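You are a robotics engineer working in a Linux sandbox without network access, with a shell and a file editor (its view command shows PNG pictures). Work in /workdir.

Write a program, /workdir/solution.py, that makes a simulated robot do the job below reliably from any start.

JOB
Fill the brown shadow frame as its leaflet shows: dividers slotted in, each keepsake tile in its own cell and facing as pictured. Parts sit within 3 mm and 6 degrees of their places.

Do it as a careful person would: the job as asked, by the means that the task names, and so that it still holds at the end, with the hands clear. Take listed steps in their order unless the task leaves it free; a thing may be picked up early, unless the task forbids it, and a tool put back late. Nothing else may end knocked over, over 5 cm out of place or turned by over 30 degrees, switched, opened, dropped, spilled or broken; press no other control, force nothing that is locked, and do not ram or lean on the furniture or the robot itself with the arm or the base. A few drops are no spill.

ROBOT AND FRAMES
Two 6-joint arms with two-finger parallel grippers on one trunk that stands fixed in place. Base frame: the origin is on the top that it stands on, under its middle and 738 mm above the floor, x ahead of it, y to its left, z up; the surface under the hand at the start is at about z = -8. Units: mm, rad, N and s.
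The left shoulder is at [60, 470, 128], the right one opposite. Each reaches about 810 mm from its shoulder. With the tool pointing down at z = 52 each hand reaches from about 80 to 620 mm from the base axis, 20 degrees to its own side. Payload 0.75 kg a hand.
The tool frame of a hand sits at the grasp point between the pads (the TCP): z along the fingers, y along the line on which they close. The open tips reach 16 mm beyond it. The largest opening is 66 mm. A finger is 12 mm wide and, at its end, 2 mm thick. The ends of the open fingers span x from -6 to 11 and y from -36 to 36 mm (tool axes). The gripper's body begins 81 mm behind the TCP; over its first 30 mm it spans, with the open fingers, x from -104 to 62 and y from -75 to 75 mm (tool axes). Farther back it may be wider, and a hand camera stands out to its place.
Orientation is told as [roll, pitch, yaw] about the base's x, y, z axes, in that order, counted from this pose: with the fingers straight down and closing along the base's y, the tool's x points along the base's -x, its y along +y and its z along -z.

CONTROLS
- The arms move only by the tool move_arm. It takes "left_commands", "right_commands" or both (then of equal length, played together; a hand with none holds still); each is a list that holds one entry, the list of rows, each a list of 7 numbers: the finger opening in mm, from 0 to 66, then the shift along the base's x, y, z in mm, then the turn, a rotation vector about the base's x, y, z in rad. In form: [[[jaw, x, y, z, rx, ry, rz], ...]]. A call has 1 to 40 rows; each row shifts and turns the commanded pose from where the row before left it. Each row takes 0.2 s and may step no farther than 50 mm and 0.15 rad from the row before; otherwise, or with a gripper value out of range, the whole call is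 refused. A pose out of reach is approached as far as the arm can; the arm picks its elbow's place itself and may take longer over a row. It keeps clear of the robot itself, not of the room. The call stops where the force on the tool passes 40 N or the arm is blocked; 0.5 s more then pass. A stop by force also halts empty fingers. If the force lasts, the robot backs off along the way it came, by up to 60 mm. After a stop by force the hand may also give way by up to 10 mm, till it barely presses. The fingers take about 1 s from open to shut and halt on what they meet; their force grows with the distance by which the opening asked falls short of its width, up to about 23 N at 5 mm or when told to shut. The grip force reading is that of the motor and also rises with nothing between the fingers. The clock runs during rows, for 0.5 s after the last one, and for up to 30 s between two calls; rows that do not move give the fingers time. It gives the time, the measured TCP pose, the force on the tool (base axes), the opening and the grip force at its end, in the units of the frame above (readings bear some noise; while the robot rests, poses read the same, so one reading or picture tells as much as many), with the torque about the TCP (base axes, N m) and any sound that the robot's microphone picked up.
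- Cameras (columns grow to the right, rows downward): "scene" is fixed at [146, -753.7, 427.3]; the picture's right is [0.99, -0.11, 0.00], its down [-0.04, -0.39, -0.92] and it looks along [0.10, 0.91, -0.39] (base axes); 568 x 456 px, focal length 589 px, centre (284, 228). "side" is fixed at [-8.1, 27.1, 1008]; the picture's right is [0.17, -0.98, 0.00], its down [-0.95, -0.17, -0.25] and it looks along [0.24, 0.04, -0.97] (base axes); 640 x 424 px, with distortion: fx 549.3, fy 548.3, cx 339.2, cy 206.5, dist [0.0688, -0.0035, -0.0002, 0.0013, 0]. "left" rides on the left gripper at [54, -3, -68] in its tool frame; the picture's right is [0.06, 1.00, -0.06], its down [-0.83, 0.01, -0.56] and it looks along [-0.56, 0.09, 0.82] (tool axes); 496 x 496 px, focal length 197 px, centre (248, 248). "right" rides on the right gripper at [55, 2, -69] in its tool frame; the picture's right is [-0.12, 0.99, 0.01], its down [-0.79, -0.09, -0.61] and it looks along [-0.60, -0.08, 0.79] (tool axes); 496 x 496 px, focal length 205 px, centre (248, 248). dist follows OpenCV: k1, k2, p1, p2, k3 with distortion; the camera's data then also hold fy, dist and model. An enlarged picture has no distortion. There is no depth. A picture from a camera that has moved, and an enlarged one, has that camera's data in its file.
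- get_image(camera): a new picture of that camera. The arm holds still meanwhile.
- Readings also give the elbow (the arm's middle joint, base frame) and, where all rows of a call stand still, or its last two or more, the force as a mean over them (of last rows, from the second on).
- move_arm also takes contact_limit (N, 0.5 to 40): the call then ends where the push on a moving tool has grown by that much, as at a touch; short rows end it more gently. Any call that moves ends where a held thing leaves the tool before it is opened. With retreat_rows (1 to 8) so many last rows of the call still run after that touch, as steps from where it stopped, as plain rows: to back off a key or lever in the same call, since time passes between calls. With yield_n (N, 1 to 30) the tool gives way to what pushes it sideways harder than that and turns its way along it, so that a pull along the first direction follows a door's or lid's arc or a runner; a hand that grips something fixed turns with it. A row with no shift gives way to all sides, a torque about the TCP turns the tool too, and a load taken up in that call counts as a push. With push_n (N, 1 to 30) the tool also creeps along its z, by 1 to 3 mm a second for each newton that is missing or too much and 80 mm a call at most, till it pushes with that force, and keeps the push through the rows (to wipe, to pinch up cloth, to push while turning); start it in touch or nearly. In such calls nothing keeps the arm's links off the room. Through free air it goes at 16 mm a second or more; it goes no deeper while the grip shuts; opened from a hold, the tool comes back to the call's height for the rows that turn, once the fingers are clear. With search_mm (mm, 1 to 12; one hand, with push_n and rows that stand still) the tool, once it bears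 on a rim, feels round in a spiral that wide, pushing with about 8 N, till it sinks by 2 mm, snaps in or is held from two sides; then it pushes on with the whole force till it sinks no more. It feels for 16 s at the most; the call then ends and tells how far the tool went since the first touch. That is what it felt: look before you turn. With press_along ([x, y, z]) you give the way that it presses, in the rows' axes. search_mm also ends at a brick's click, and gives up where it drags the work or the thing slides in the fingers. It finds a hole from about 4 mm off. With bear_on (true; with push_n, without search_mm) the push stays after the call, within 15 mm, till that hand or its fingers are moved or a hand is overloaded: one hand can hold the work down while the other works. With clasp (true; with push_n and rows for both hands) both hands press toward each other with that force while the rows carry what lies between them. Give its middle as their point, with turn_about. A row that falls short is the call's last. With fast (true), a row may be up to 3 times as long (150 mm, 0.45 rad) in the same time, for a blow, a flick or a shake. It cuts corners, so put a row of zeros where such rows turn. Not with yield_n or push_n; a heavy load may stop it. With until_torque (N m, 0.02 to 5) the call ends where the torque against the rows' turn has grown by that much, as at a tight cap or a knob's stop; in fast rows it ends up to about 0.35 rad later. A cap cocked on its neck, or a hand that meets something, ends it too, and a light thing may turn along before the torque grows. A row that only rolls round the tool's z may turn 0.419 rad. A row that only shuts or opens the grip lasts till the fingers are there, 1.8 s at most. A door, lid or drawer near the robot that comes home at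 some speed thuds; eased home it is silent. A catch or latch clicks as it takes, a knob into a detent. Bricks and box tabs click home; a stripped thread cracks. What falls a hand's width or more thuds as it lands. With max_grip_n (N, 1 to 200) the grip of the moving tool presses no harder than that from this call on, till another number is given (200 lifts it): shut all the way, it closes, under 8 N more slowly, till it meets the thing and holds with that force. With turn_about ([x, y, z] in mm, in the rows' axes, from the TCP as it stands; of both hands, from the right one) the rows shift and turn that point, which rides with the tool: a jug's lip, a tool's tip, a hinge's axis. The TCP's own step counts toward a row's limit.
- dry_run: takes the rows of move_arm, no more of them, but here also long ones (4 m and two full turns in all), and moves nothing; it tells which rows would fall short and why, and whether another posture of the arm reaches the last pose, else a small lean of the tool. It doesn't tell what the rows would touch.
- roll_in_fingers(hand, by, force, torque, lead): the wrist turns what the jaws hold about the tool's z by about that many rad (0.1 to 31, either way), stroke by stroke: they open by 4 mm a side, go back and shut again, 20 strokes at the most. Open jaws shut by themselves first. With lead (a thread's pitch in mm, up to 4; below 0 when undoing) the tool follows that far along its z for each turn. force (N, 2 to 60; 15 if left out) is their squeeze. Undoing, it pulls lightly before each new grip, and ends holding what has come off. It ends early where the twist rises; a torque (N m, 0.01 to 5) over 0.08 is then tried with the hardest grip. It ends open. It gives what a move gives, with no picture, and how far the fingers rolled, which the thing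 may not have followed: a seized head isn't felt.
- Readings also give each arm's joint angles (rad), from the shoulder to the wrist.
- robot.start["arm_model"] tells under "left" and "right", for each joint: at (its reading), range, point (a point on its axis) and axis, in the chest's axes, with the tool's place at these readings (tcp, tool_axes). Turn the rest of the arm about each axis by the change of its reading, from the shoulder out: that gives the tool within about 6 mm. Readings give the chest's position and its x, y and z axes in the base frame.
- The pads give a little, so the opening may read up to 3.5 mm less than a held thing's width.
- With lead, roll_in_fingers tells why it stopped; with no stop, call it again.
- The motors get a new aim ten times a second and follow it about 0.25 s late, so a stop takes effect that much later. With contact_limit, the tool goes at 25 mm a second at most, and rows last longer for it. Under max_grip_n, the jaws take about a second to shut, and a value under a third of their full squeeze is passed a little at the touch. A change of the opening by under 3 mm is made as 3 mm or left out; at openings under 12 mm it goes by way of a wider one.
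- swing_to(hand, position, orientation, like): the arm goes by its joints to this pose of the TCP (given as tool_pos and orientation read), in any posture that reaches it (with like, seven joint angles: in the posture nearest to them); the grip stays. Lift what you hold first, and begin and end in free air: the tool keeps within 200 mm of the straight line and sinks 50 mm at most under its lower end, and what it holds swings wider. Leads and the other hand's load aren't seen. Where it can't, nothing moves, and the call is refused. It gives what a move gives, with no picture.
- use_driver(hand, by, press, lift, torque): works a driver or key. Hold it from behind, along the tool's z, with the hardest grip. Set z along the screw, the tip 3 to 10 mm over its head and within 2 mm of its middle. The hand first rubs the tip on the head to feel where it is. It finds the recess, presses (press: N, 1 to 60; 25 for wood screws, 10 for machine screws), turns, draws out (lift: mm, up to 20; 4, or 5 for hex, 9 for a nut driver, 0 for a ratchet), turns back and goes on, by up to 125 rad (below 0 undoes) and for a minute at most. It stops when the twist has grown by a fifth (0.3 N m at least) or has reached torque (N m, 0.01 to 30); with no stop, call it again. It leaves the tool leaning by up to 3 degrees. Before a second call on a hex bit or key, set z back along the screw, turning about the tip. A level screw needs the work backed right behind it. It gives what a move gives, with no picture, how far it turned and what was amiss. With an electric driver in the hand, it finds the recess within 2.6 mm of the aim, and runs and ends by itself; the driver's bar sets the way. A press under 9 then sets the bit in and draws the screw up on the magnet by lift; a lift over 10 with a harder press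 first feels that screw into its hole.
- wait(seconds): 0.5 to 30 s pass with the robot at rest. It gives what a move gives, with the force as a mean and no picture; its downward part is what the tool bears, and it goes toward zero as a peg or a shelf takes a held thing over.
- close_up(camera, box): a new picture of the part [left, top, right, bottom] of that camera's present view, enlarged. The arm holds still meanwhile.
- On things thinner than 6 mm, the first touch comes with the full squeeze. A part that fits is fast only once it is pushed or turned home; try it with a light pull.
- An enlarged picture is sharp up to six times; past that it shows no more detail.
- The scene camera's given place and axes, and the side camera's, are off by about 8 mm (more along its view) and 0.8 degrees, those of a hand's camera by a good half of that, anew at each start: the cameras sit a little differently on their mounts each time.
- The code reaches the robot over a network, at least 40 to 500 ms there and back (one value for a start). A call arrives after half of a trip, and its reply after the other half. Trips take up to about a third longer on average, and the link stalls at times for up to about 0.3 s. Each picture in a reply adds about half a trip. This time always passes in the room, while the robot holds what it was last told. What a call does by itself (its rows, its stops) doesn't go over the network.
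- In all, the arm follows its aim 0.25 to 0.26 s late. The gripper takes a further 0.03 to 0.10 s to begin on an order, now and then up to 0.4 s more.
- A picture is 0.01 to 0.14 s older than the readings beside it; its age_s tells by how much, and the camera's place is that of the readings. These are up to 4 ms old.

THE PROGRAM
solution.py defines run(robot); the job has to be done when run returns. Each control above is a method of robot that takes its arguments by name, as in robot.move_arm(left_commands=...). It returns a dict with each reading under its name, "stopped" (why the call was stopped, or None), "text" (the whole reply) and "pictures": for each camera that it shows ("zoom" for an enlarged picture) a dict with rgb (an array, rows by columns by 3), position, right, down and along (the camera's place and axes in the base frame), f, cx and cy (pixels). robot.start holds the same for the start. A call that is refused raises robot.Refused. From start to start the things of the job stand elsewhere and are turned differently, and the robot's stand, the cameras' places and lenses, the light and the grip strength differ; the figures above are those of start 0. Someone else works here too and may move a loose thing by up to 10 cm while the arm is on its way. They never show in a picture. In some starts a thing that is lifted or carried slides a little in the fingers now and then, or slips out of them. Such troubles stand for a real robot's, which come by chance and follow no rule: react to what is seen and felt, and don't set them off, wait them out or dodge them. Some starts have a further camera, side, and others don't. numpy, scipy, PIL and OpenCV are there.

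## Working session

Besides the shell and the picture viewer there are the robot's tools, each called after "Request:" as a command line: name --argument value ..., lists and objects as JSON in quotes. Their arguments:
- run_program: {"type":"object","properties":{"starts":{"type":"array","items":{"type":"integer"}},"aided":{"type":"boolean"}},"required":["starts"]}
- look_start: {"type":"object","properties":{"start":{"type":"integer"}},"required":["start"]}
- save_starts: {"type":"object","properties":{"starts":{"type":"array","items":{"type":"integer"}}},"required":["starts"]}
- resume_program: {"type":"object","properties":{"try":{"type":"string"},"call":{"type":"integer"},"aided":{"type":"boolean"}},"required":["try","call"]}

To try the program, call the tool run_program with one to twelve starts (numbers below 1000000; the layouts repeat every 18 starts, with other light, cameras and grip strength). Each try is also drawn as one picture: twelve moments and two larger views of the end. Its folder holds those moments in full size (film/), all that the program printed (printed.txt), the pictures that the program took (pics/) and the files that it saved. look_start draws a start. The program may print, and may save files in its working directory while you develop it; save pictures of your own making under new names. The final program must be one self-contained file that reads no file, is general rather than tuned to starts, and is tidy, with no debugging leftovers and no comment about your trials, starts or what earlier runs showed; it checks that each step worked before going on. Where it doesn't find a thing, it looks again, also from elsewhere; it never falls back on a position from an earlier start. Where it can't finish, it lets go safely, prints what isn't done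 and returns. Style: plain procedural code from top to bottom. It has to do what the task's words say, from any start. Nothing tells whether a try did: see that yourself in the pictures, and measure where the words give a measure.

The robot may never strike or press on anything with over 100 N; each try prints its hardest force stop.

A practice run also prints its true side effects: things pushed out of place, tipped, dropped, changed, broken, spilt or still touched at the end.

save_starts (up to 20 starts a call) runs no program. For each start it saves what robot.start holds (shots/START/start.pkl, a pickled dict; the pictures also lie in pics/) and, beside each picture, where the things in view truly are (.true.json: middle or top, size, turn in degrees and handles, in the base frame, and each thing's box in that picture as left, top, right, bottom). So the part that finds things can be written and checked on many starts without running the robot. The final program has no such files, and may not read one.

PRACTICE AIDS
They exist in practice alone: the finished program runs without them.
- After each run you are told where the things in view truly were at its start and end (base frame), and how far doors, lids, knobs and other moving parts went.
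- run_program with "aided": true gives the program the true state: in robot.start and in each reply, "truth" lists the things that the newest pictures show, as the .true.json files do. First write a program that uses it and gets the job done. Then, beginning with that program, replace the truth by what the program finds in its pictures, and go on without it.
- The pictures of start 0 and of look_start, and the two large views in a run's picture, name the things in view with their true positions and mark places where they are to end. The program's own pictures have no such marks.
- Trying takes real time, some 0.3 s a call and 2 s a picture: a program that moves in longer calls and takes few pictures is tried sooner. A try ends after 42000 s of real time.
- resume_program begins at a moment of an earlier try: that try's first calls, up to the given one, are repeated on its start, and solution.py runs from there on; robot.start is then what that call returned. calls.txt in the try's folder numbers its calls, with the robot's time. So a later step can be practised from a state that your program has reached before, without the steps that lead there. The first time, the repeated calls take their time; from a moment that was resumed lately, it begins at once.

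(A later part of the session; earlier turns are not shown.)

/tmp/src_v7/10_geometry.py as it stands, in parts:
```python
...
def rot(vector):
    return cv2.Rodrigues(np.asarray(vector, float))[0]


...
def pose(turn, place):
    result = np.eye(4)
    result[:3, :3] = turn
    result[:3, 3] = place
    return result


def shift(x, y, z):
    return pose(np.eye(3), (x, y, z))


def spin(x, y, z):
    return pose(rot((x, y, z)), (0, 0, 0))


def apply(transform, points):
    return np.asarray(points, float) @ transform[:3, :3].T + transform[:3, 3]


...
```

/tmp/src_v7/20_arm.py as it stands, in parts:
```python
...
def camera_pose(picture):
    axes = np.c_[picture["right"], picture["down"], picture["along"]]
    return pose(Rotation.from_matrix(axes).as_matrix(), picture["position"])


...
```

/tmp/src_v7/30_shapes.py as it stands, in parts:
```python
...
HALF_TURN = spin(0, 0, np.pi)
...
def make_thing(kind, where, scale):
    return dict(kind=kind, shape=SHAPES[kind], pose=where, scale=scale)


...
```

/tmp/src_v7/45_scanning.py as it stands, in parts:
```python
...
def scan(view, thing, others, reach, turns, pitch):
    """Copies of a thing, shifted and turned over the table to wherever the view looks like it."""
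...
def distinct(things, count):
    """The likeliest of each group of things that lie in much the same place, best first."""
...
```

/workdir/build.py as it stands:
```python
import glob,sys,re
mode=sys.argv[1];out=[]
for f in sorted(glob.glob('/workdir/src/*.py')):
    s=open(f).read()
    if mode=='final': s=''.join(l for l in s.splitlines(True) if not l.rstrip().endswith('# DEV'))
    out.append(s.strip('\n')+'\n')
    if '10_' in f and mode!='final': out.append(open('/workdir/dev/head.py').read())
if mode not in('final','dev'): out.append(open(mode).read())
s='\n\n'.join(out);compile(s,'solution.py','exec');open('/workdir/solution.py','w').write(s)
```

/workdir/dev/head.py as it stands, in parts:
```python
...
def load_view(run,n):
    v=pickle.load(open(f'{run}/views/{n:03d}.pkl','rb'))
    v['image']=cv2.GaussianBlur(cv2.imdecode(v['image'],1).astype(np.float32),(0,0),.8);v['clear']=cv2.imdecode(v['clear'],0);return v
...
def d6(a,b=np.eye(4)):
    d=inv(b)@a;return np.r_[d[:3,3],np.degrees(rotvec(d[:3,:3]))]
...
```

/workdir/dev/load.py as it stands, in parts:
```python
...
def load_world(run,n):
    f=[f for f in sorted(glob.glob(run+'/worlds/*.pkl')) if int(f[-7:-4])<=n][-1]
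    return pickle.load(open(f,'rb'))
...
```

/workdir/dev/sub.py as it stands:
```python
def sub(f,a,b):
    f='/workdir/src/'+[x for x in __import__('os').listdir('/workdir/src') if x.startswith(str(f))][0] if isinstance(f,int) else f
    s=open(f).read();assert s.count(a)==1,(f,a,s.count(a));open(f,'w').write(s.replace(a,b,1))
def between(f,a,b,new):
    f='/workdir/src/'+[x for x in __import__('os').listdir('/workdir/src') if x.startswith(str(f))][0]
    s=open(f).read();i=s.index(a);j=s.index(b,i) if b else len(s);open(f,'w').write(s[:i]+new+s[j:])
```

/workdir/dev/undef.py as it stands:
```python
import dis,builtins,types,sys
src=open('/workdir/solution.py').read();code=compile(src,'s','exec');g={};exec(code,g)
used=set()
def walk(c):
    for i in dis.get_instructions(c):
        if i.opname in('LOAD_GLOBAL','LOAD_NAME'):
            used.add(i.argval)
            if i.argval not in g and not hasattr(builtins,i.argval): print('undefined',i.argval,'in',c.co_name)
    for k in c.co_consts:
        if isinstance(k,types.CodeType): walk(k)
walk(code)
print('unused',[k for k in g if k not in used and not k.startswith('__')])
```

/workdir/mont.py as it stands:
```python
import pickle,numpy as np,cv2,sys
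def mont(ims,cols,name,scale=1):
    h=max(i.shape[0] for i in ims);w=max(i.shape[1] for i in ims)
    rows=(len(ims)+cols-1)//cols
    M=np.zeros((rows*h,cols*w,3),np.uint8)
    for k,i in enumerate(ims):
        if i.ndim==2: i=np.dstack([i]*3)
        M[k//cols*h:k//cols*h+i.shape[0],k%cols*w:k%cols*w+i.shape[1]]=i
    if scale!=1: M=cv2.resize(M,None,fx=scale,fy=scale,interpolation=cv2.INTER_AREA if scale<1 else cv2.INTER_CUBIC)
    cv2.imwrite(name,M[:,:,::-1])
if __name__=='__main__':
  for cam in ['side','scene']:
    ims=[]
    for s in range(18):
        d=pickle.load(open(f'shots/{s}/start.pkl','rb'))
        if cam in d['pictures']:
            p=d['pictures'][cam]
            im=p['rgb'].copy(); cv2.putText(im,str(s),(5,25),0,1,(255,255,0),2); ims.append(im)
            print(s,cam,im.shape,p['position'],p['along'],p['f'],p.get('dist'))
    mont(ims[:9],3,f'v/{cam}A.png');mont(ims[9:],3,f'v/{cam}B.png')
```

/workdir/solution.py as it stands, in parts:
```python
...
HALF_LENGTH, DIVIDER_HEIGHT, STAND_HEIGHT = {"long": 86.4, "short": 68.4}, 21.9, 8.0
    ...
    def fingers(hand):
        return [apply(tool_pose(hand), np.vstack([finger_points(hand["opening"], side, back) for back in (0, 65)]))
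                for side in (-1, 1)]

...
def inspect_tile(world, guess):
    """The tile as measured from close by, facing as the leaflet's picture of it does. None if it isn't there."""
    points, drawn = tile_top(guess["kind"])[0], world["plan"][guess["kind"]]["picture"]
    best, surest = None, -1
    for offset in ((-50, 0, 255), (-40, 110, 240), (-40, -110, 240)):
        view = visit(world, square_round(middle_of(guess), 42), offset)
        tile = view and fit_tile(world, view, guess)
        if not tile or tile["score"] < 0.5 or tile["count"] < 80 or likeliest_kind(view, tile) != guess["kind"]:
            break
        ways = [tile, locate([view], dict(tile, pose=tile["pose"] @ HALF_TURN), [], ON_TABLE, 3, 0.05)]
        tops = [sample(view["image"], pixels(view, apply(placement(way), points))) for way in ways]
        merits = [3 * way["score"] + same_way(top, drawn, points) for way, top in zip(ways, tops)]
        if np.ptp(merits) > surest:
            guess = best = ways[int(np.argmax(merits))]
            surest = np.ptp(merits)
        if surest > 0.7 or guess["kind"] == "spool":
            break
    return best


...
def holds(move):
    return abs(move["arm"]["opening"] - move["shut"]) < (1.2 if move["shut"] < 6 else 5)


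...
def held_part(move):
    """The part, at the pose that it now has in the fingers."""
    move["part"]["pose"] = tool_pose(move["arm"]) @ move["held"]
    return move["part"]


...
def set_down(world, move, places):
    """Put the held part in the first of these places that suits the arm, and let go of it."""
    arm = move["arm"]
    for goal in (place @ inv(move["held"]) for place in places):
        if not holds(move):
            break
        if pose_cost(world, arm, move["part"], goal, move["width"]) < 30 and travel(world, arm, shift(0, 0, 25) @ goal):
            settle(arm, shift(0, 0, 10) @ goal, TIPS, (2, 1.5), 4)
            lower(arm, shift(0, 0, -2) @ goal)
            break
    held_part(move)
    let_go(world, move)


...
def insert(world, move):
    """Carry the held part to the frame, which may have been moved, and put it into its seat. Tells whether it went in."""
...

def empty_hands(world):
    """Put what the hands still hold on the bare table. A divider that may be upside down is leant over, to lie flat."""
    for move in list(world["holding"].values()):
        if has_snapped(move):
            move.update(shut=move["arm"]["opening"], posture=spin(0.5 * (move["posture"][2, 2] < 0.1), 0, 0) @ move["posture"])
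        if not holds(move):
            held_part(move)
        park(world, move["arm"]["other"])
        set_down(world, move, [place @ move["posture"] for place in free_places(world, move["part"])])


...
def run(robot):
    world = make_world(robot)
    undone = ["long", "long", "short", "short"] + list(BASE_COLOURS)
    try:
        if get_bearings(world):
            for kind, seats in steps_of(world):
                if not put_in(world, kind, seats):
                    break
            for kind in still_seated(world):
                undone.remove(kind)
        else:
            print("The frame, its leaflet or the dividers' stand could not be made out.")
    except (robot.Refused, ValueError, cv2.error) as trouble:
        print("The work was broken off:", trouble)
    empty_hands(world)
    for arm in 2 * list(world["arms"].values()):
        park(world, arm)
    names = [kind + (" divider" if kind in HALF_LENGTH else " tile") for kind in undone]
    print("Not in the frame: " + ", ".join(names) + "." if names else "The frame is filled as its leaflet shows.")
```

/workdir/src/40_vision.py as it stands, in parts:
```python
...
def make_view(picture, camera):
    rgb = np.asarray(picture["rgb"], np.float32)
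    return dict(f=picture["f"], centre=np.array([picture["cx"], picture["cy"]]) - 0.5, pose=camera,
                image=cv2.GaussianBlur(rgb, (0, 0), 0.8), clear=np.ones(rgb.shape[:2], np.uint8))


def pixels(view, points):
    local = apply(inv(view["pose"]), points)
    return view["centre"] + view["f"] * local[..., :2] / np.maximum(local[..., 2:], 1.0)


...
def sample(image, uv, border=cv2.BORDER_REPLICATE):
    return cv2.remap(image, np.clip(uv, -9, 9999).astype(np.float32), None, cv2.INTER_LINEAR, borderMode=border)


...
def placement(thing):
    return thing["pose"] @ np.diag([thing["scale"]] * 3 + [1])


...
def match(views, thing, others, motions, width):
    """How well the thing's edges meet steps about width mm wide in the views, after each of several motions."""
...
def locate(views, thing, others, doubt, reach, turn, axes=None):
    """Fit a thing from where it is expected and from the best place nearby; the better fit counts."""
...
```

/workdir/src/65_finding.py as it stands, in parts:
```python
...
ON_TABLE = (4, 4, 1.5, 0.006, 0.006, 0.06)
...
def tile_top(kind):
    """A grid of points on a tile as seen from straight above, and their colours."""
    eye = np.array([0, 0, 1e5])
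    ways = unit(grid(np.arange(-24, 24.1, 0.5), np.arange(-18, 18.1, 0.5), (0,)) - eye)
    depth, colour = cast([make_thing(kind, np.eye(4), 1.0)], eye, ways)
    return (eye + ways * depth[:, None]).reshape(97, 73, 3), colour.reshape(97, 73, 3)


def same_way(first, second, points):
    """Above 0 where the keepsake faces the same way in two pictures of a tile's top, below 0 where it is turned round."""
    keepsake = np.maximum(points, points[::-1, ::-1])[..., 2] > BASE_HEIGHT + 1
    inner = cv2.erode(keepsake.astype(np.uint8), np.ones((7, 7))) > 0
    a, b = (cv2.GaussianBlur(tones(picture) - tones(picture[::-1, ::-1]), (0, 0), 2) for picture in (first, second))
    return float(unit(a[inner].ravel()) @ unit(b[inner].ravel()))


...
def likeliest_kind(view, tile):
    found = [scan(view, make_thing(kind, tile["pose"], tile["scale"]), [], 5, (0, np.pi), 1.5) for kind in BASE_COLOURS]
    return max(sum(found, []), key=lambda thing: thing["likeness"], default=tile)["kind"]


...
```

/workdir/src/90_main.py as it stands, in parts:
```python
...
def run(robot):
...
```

View /workdir/runs/058_start124/film.png

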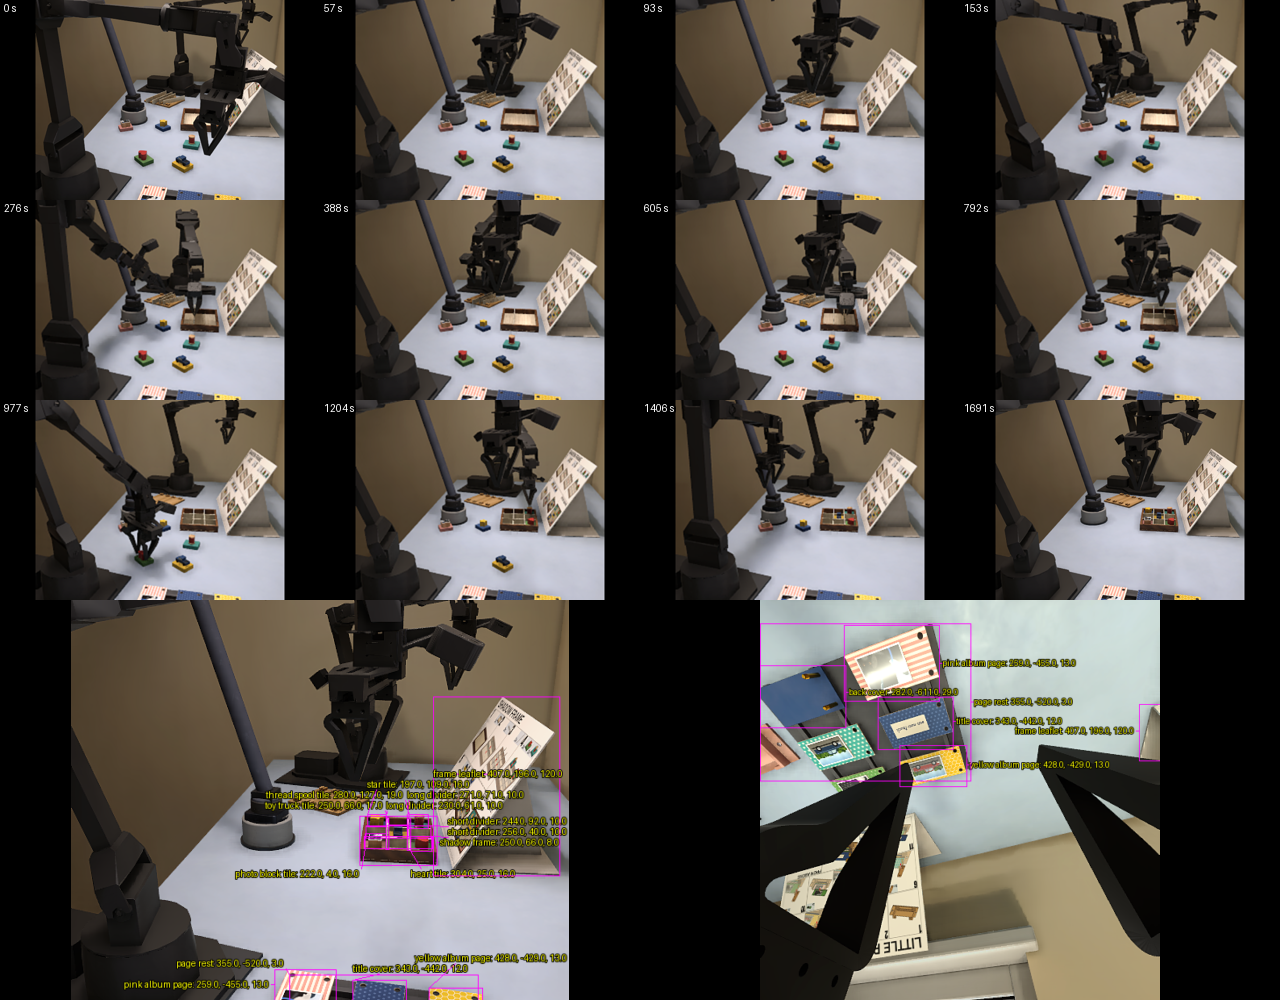

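```bash
cd /workdir && cat > dev/g2.py <<'E'
import sys,glob,cv2,numpy as np
for s in sys.argv[1:]:
    F=sorted([f for f in glob.glob(f'runs/058_start{s}/pics/*.png') if '/000_' not in f],key=lambda f:int(f.split('/')[-1].split('_')[0]))[27:]
    T=[]
    for i,f in enumerate(F):
        t=cv2.resize(cv2.imread(f),(124,124),interpolation=cv2.INTER_AREA);cv2.putText(t,str(i+28),(2,120),0,.4,(0,255,255),1);T.append(t)
    T+=[T[0]*0]*(-len(T)%12)
    cv2.imwrite(f'v/sheet{s}.png',np.vstack([np.hstack(T[i:i+12]) for i in range(0,len(T),12)]))
E
python3 dev/g2.py 109 113 124
```

```text
(no output)
```

View /workdir/v/sheet109.png

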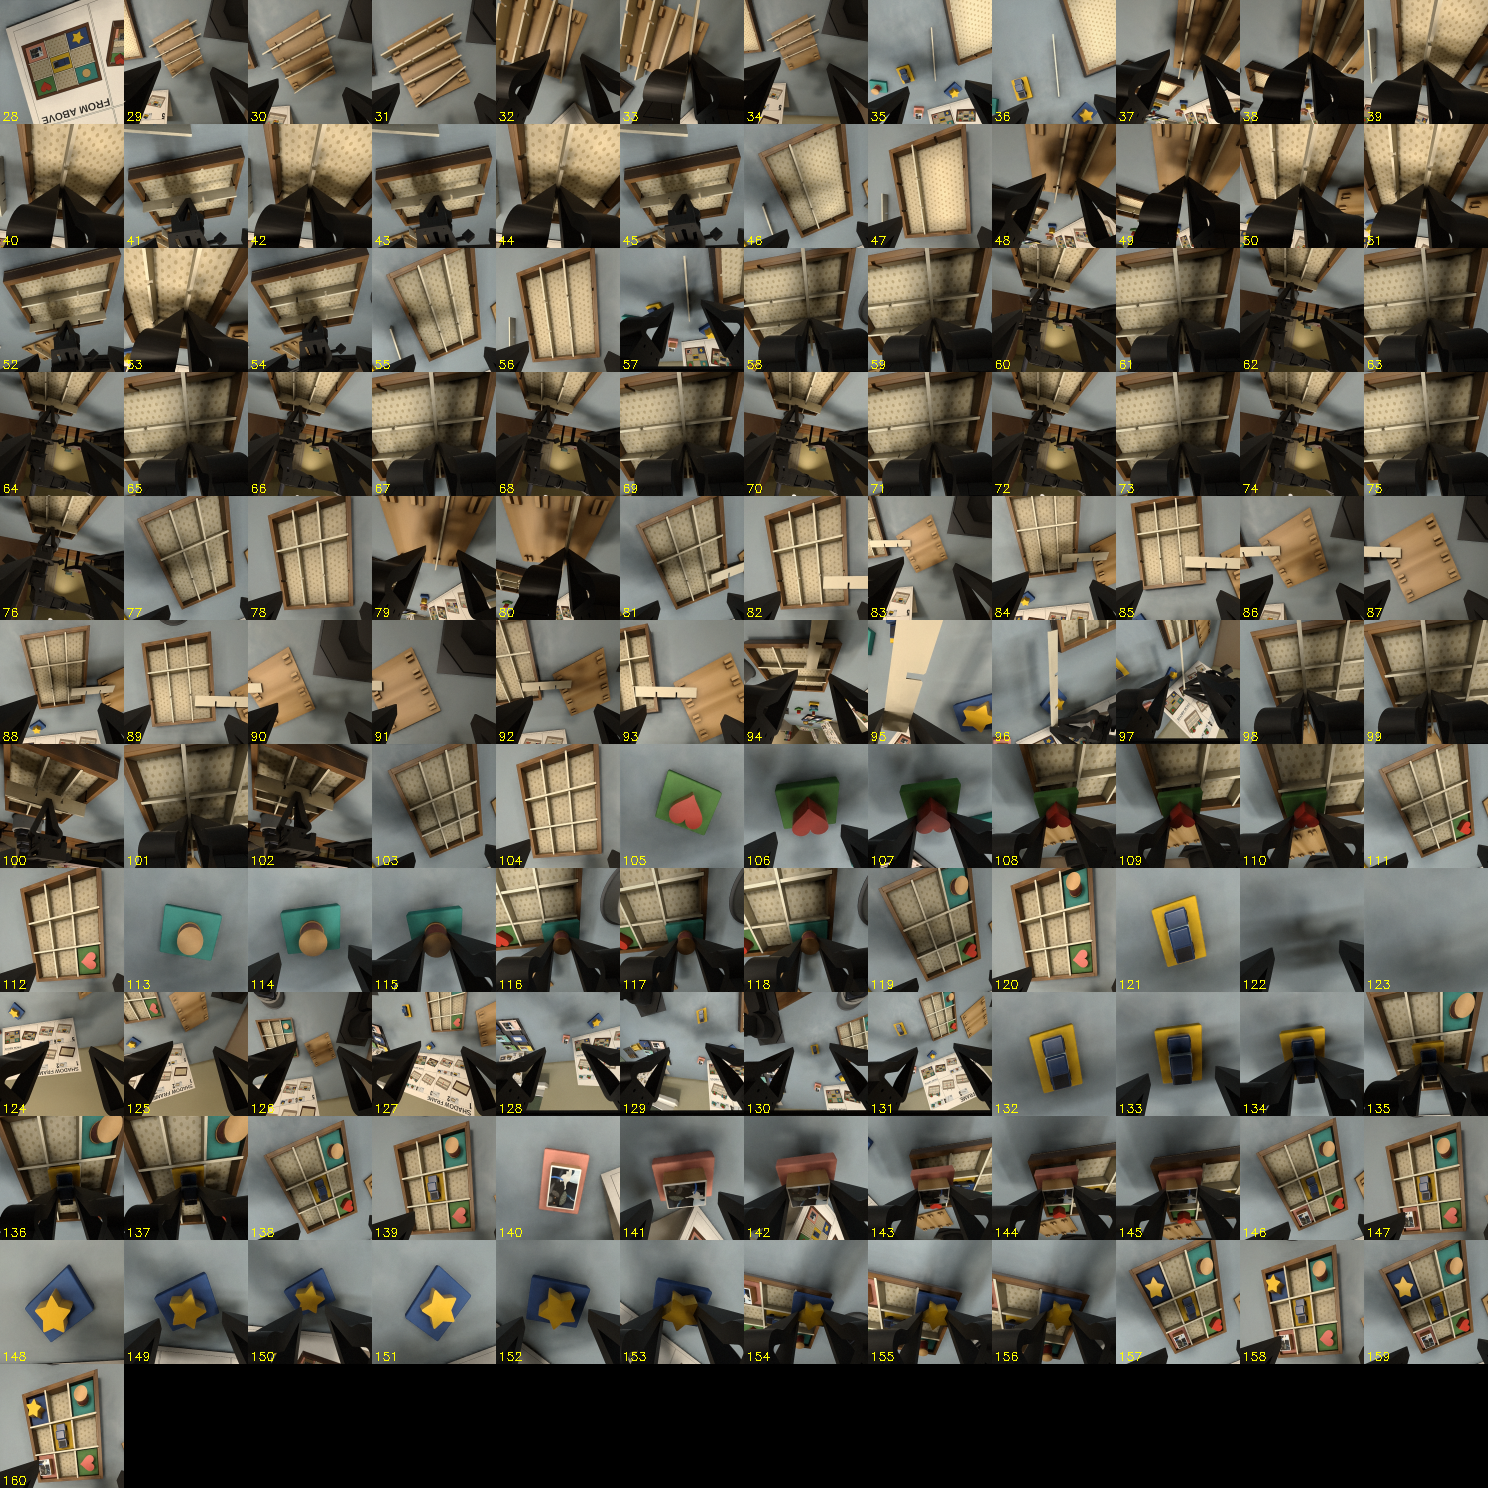

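View /workdir/v/sheet113.png

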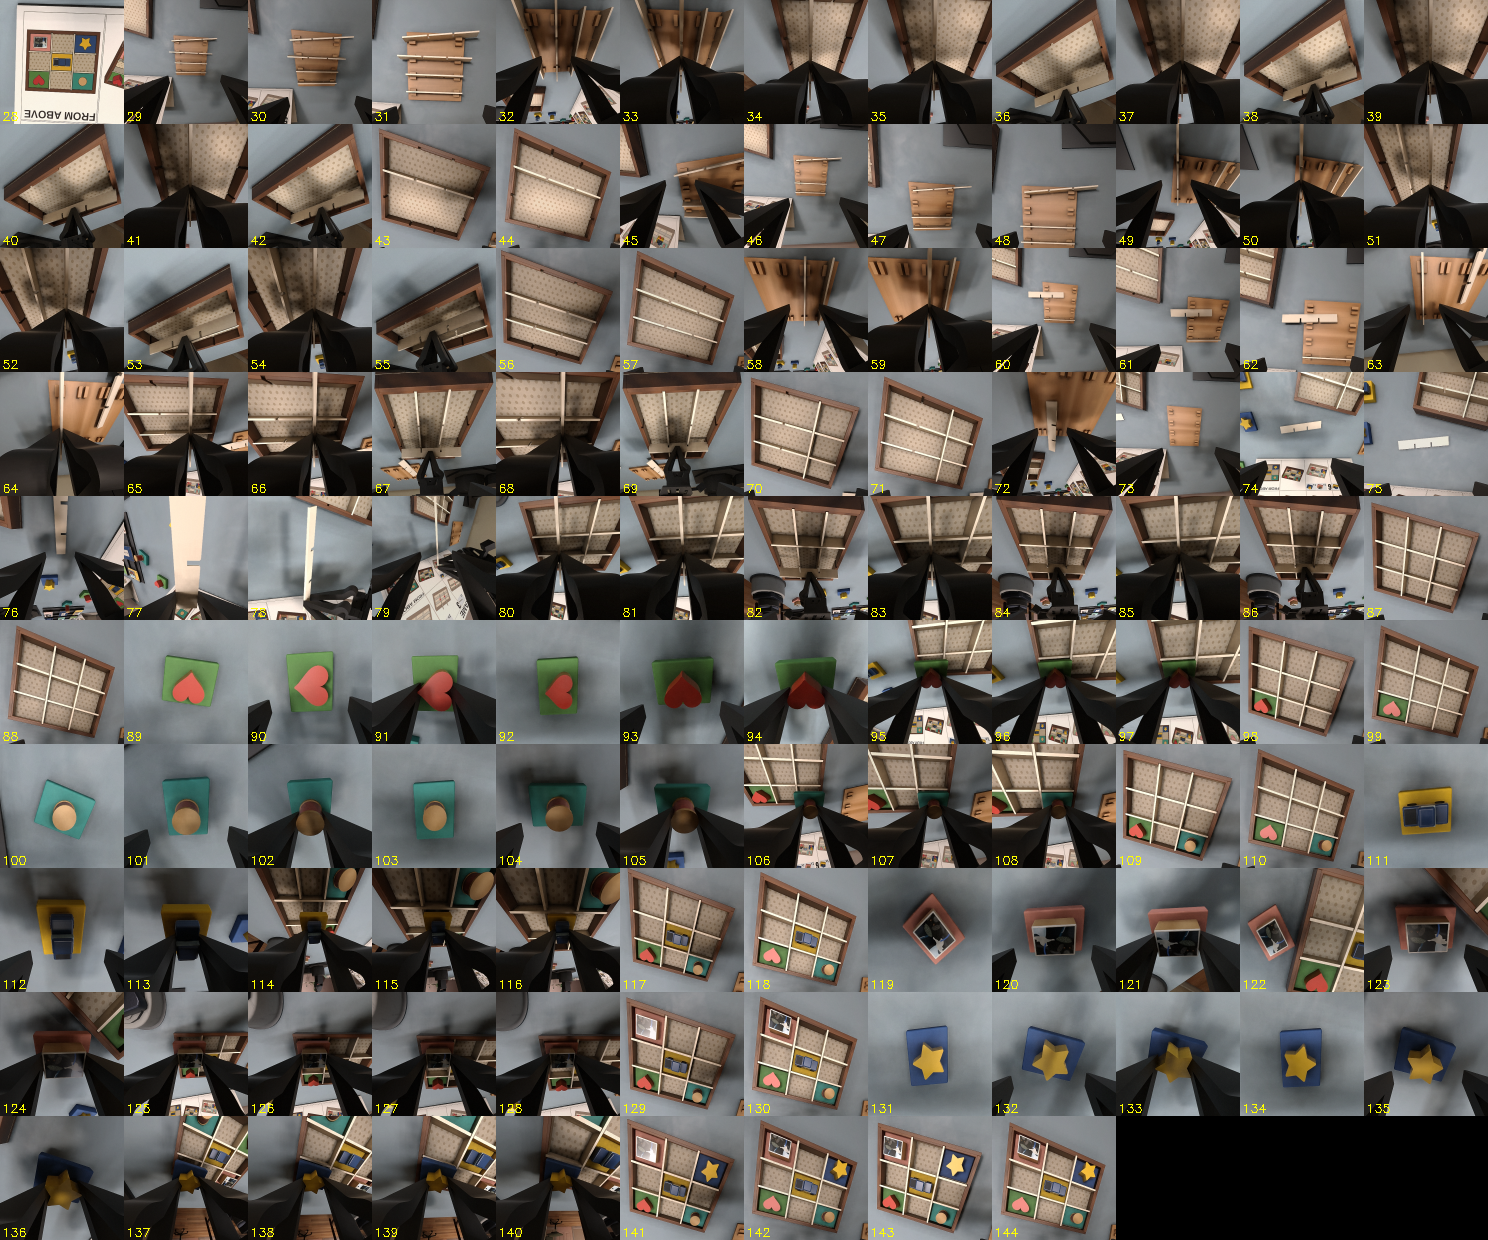

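View /workdir/v/sheet124.png

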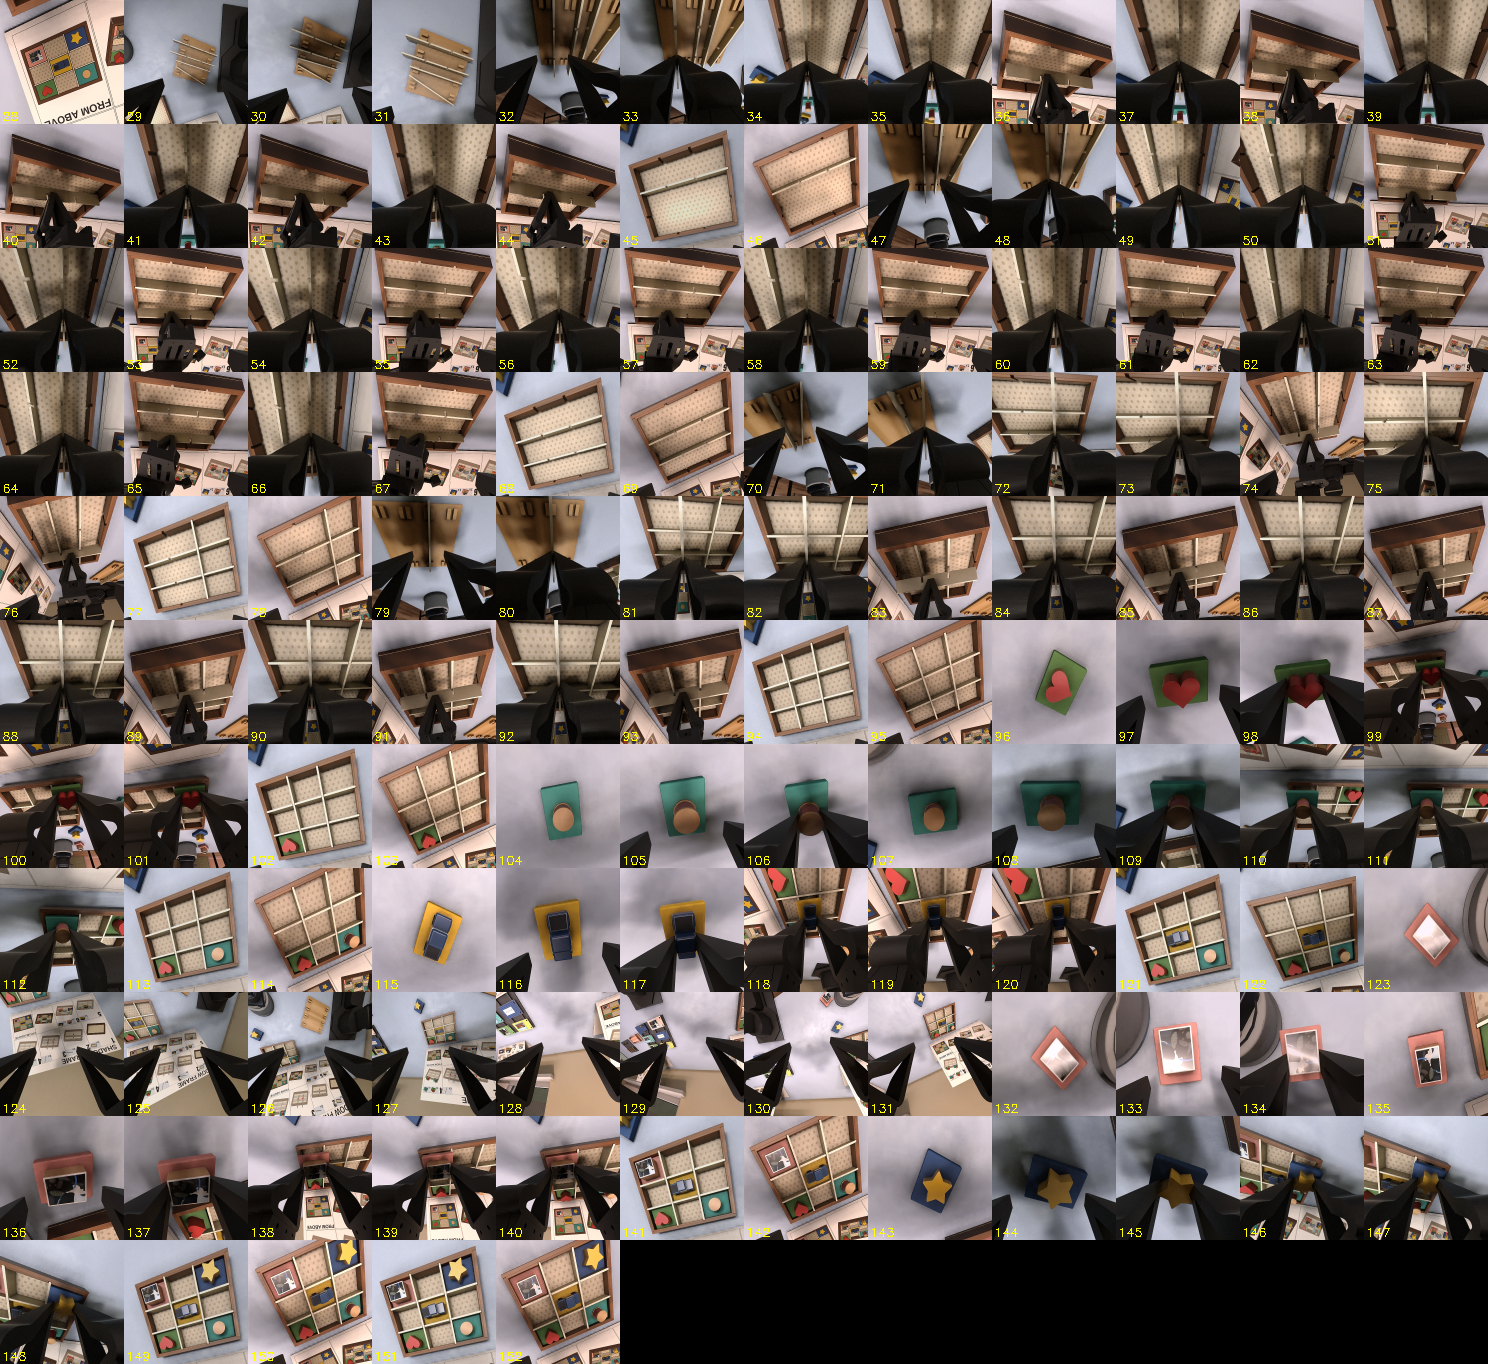

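```bash
cd /workdir && cat > dev/g3.py <<'E'
exec(open('/workdir/dev/load.py').read())
import re,multiprocessing as mp
def log(*a): pass
def one(run):
    out=[]
    try: L=open(run+'/log.txt').read().split('\n')
    except: return out
    for l in L:
        m=re.match(r'tile photo (\d+) \((\S+), (\d+), array\(\[(.*)\]',l)
        if not m: continue
        n=int(m[1]);d=np.array(m[4].split(','),float);world,_=load_world(run,n);v=load_view(run,n)
        t=make_thing('photo',pose(rot(np.radians(d[3:])),d[:3]),world['scale'])
        pts=tile_top('photo')[0];dr=world['plan']['photo']['picture']
        ways=[locate([v],dict(t,pose=p),[],ON_TABLE,3,.05) for p in (t['pose'],t['pose']@HALF_TURN)]
        tops=[sample(v['image'],pixels(v,apply(placement(w),pts))) for w in ways]
        inner=tops[0][22:-22,18:-18].mean(2);base=tops[0][2:8].mean()
        out.append((abs(same_way(tops[0],dr,pts)),run[5:],n,float(m[2]),round(ways[1]['score'],2),round(np.percentile(inner,20)/base,2),likeliest_kind(v,t)))
    return out
with mp.Pool(4) as p: R=sorted(sum(p.map(one,sorted(glob.glob('runs/04[468]_*')+glob.glob('runs/05[67]_*'))),[]))
print(len(R),np.percentile([r[0] for r in R],(5,25,50)))
for r in R[:8]: print(round(r[0],2),*r[1:])
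print('glare');
for r in sorted(R,key=lambda r:-r[5])[:8]: print(round(r[0],2),*r[1:])
E
timeout 550 python3 dev/g3.py
```

```text
64 [0.79 0.88 0.93]
0.72 056_start104 105 0.99 0.99 0.27 photo
0.78 057_start106 106 0.91 0.9 1.08 photo
0.78 056_start110 159 0.99 0.99 0.31 photo
0.78 056_start98 109 1.0 1.0 0.27 photo
0.81 057_start107 100 1.0 1.0 0.28 photo
0.82 057_start100 94 0.94 0.95 0.17 photo
0.82 057_start89 103 0.96 0.95 0.29 photo
0.84 046_start80 138 0.99 0.99 0.28 photo
glare
0.78 057_start106 106 0.91 0.9 1.08 photo
0.91 046_start77 110 0.82 0.91 0.38 photo
0.92 046_start71 104 0.92 0.94 0.34 photo
0.96 056_start94 108 0.97 0.97 0.34 photo
0.89 057_start116 116 1.0 1.0 0.33 photo
0.89 056_start104 95 0.99 0.99 0.33 photo
0.9 044_start68 100 0.99 0.99 0.33 photo
0.95 048_start76 101 0.97 0.97 0.33 photo
```

```bash
cd /workdir && cat > dev/g4.py <<'E'
exec(open('/workdir/dev/load.py').read())
import json
run='runs/058_start124'
F=sorted([f for f in glob.glob(run+'/pics/*.png') if '/000_' not in f],key=lambda f:int(f.split('/')[-1].split('_')[0]))
world,_=load_world('runs/057_start106',106)
pts=tile_top('photo')[0];dr=world['plan']['photo']['picture']
for n in (123,132):
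    j=json.load(open(F[n-1][:-4]+'.json'));j['rgb']=cv2.imread(F[n-1])[:,:,::-1]
    v=make_view(j,camera_pose(j))
    g=make_thing('photo',shift(9,-90,world['table'])@spin(0,0,np.radians(40)),world['scale'])
    t=distinct(scan(v,g,[],45,np.linspace(-.3,.3,7),1.5),1)
    print(n,'likeness',[x['likeness'] for x in t])
    t=locate([v],t[0] if t else g,[],(8,8,10,.1,.1,.1),12,.15)
    top=sample(v['image'],pixels(v,apply(placement(t),pts)))
    print(n,round(t['score'],2),t['count'],d6(t['pose']),'same_way',round(same_way(top,dr,pts),2),likeliest_kind(v,t))
E
python3 dev/g4.py; for k in heart star truck photo; do grep -h -A1 "^tile $k" runs/05[67]_*/log.txt runs/048_*/log.txt | grep facing | python3 -c "
import sys,re,numpy as np
d=[np.ptp([float(x) for x in re.findall(r'\d+\.\d*',l)]) for l in sys.stdin];print('$k',len(d),np.percentile(d,(0,10,50)).round(2))"; done
```

```text
123 likeness []
123 0.87 274 [  0.71 -70.08  -8.44   2.64  -0.67  39.85] same_way 0.73 photo
132 likeness []
132 0.88 274 [  0.69 -69.74  -8.78   2.86  -1.03  39.79] same_way 0.76 photo
heart 49 [2.2  2.39 2.68]
star 39 [2.17 2.31 2.71]
truck 46 [1.09 1.42 1.79]
photo 43 [1.44 1.62 1.89]
```

```bash
cd /workdir && python3 - <<'E'
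import sys;sys.path.insert(0,'dev')
from sub import *
sub(65,'''likeliest_kind(view, tile) != guess["kind"]:
            break
''','''likeliest_kind(view, tile) != guess["kind"]:
            continue
''')
sub(65,'''facing as the leaflet's picture of it does. None if it isn't there."""''','''facing as the leaflet's picture of it does. None if no side shows it there."""''')
sub(90,'''def empty_hands(world):''','''def name_of(kind):
    return kind + (" divider" if kind in HALF_LENGTH else " tile")


def empty_hands(world):''')
sub(90,'''        if not holds(move):
            held_part(move)
''','''        if not holds(move):
            print("The", name_of(move["part"]["kind"]), "has slipped out of the fingers.")
''')
sub(90,'''    names = [kind + (" divider" if kind in HALF_LENGTH else " tile") for kind in undone]
    print("Not in the frame: " + ", ".join(names) + "." if names else''','''    print("Not in the frame: " + ", ".join(map(name_of, undone)) + "." if undone else''')
E
python3 build.py final; python3 dev/undef.py; diff /tmp/final_v7.py solution.py; cp solution.py /tmp/final_v8.py
```

```text
unused ['run']
1101c1101
<     """The tile as measured from close by, facing as the leaflet's picture of it does. None if it isn't there."""
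---
>     """The tile as measured from close by, facing as the leaflet's picture of it does. None if no side shows it there."""
1108c1108
<             break
---
>             continue
1773a1774,1777
> def name_of(kind):
>     return kind + (" divider" if kind in HALF_LENGTH else " tile")
> 
> 
1780c1784
<             held_part(move)
---
>             print("The", name_of(move["part"]["kind"]), "has slipped out of the fingers.")
1872,1873c1876
<     names = [kind + (" divider" if kind in HALF_LENGTH else " tile") for kind in undone]
<     print("Not in the frame: " + ", ".join(names) + "." if names else "The frame is filled as its leaflet shows.")
---
>     print("Not in the frame: " + ", ".join(map(name_of, undone)) + "." if undone else "The frame is filled as its leaflet shows.")
```

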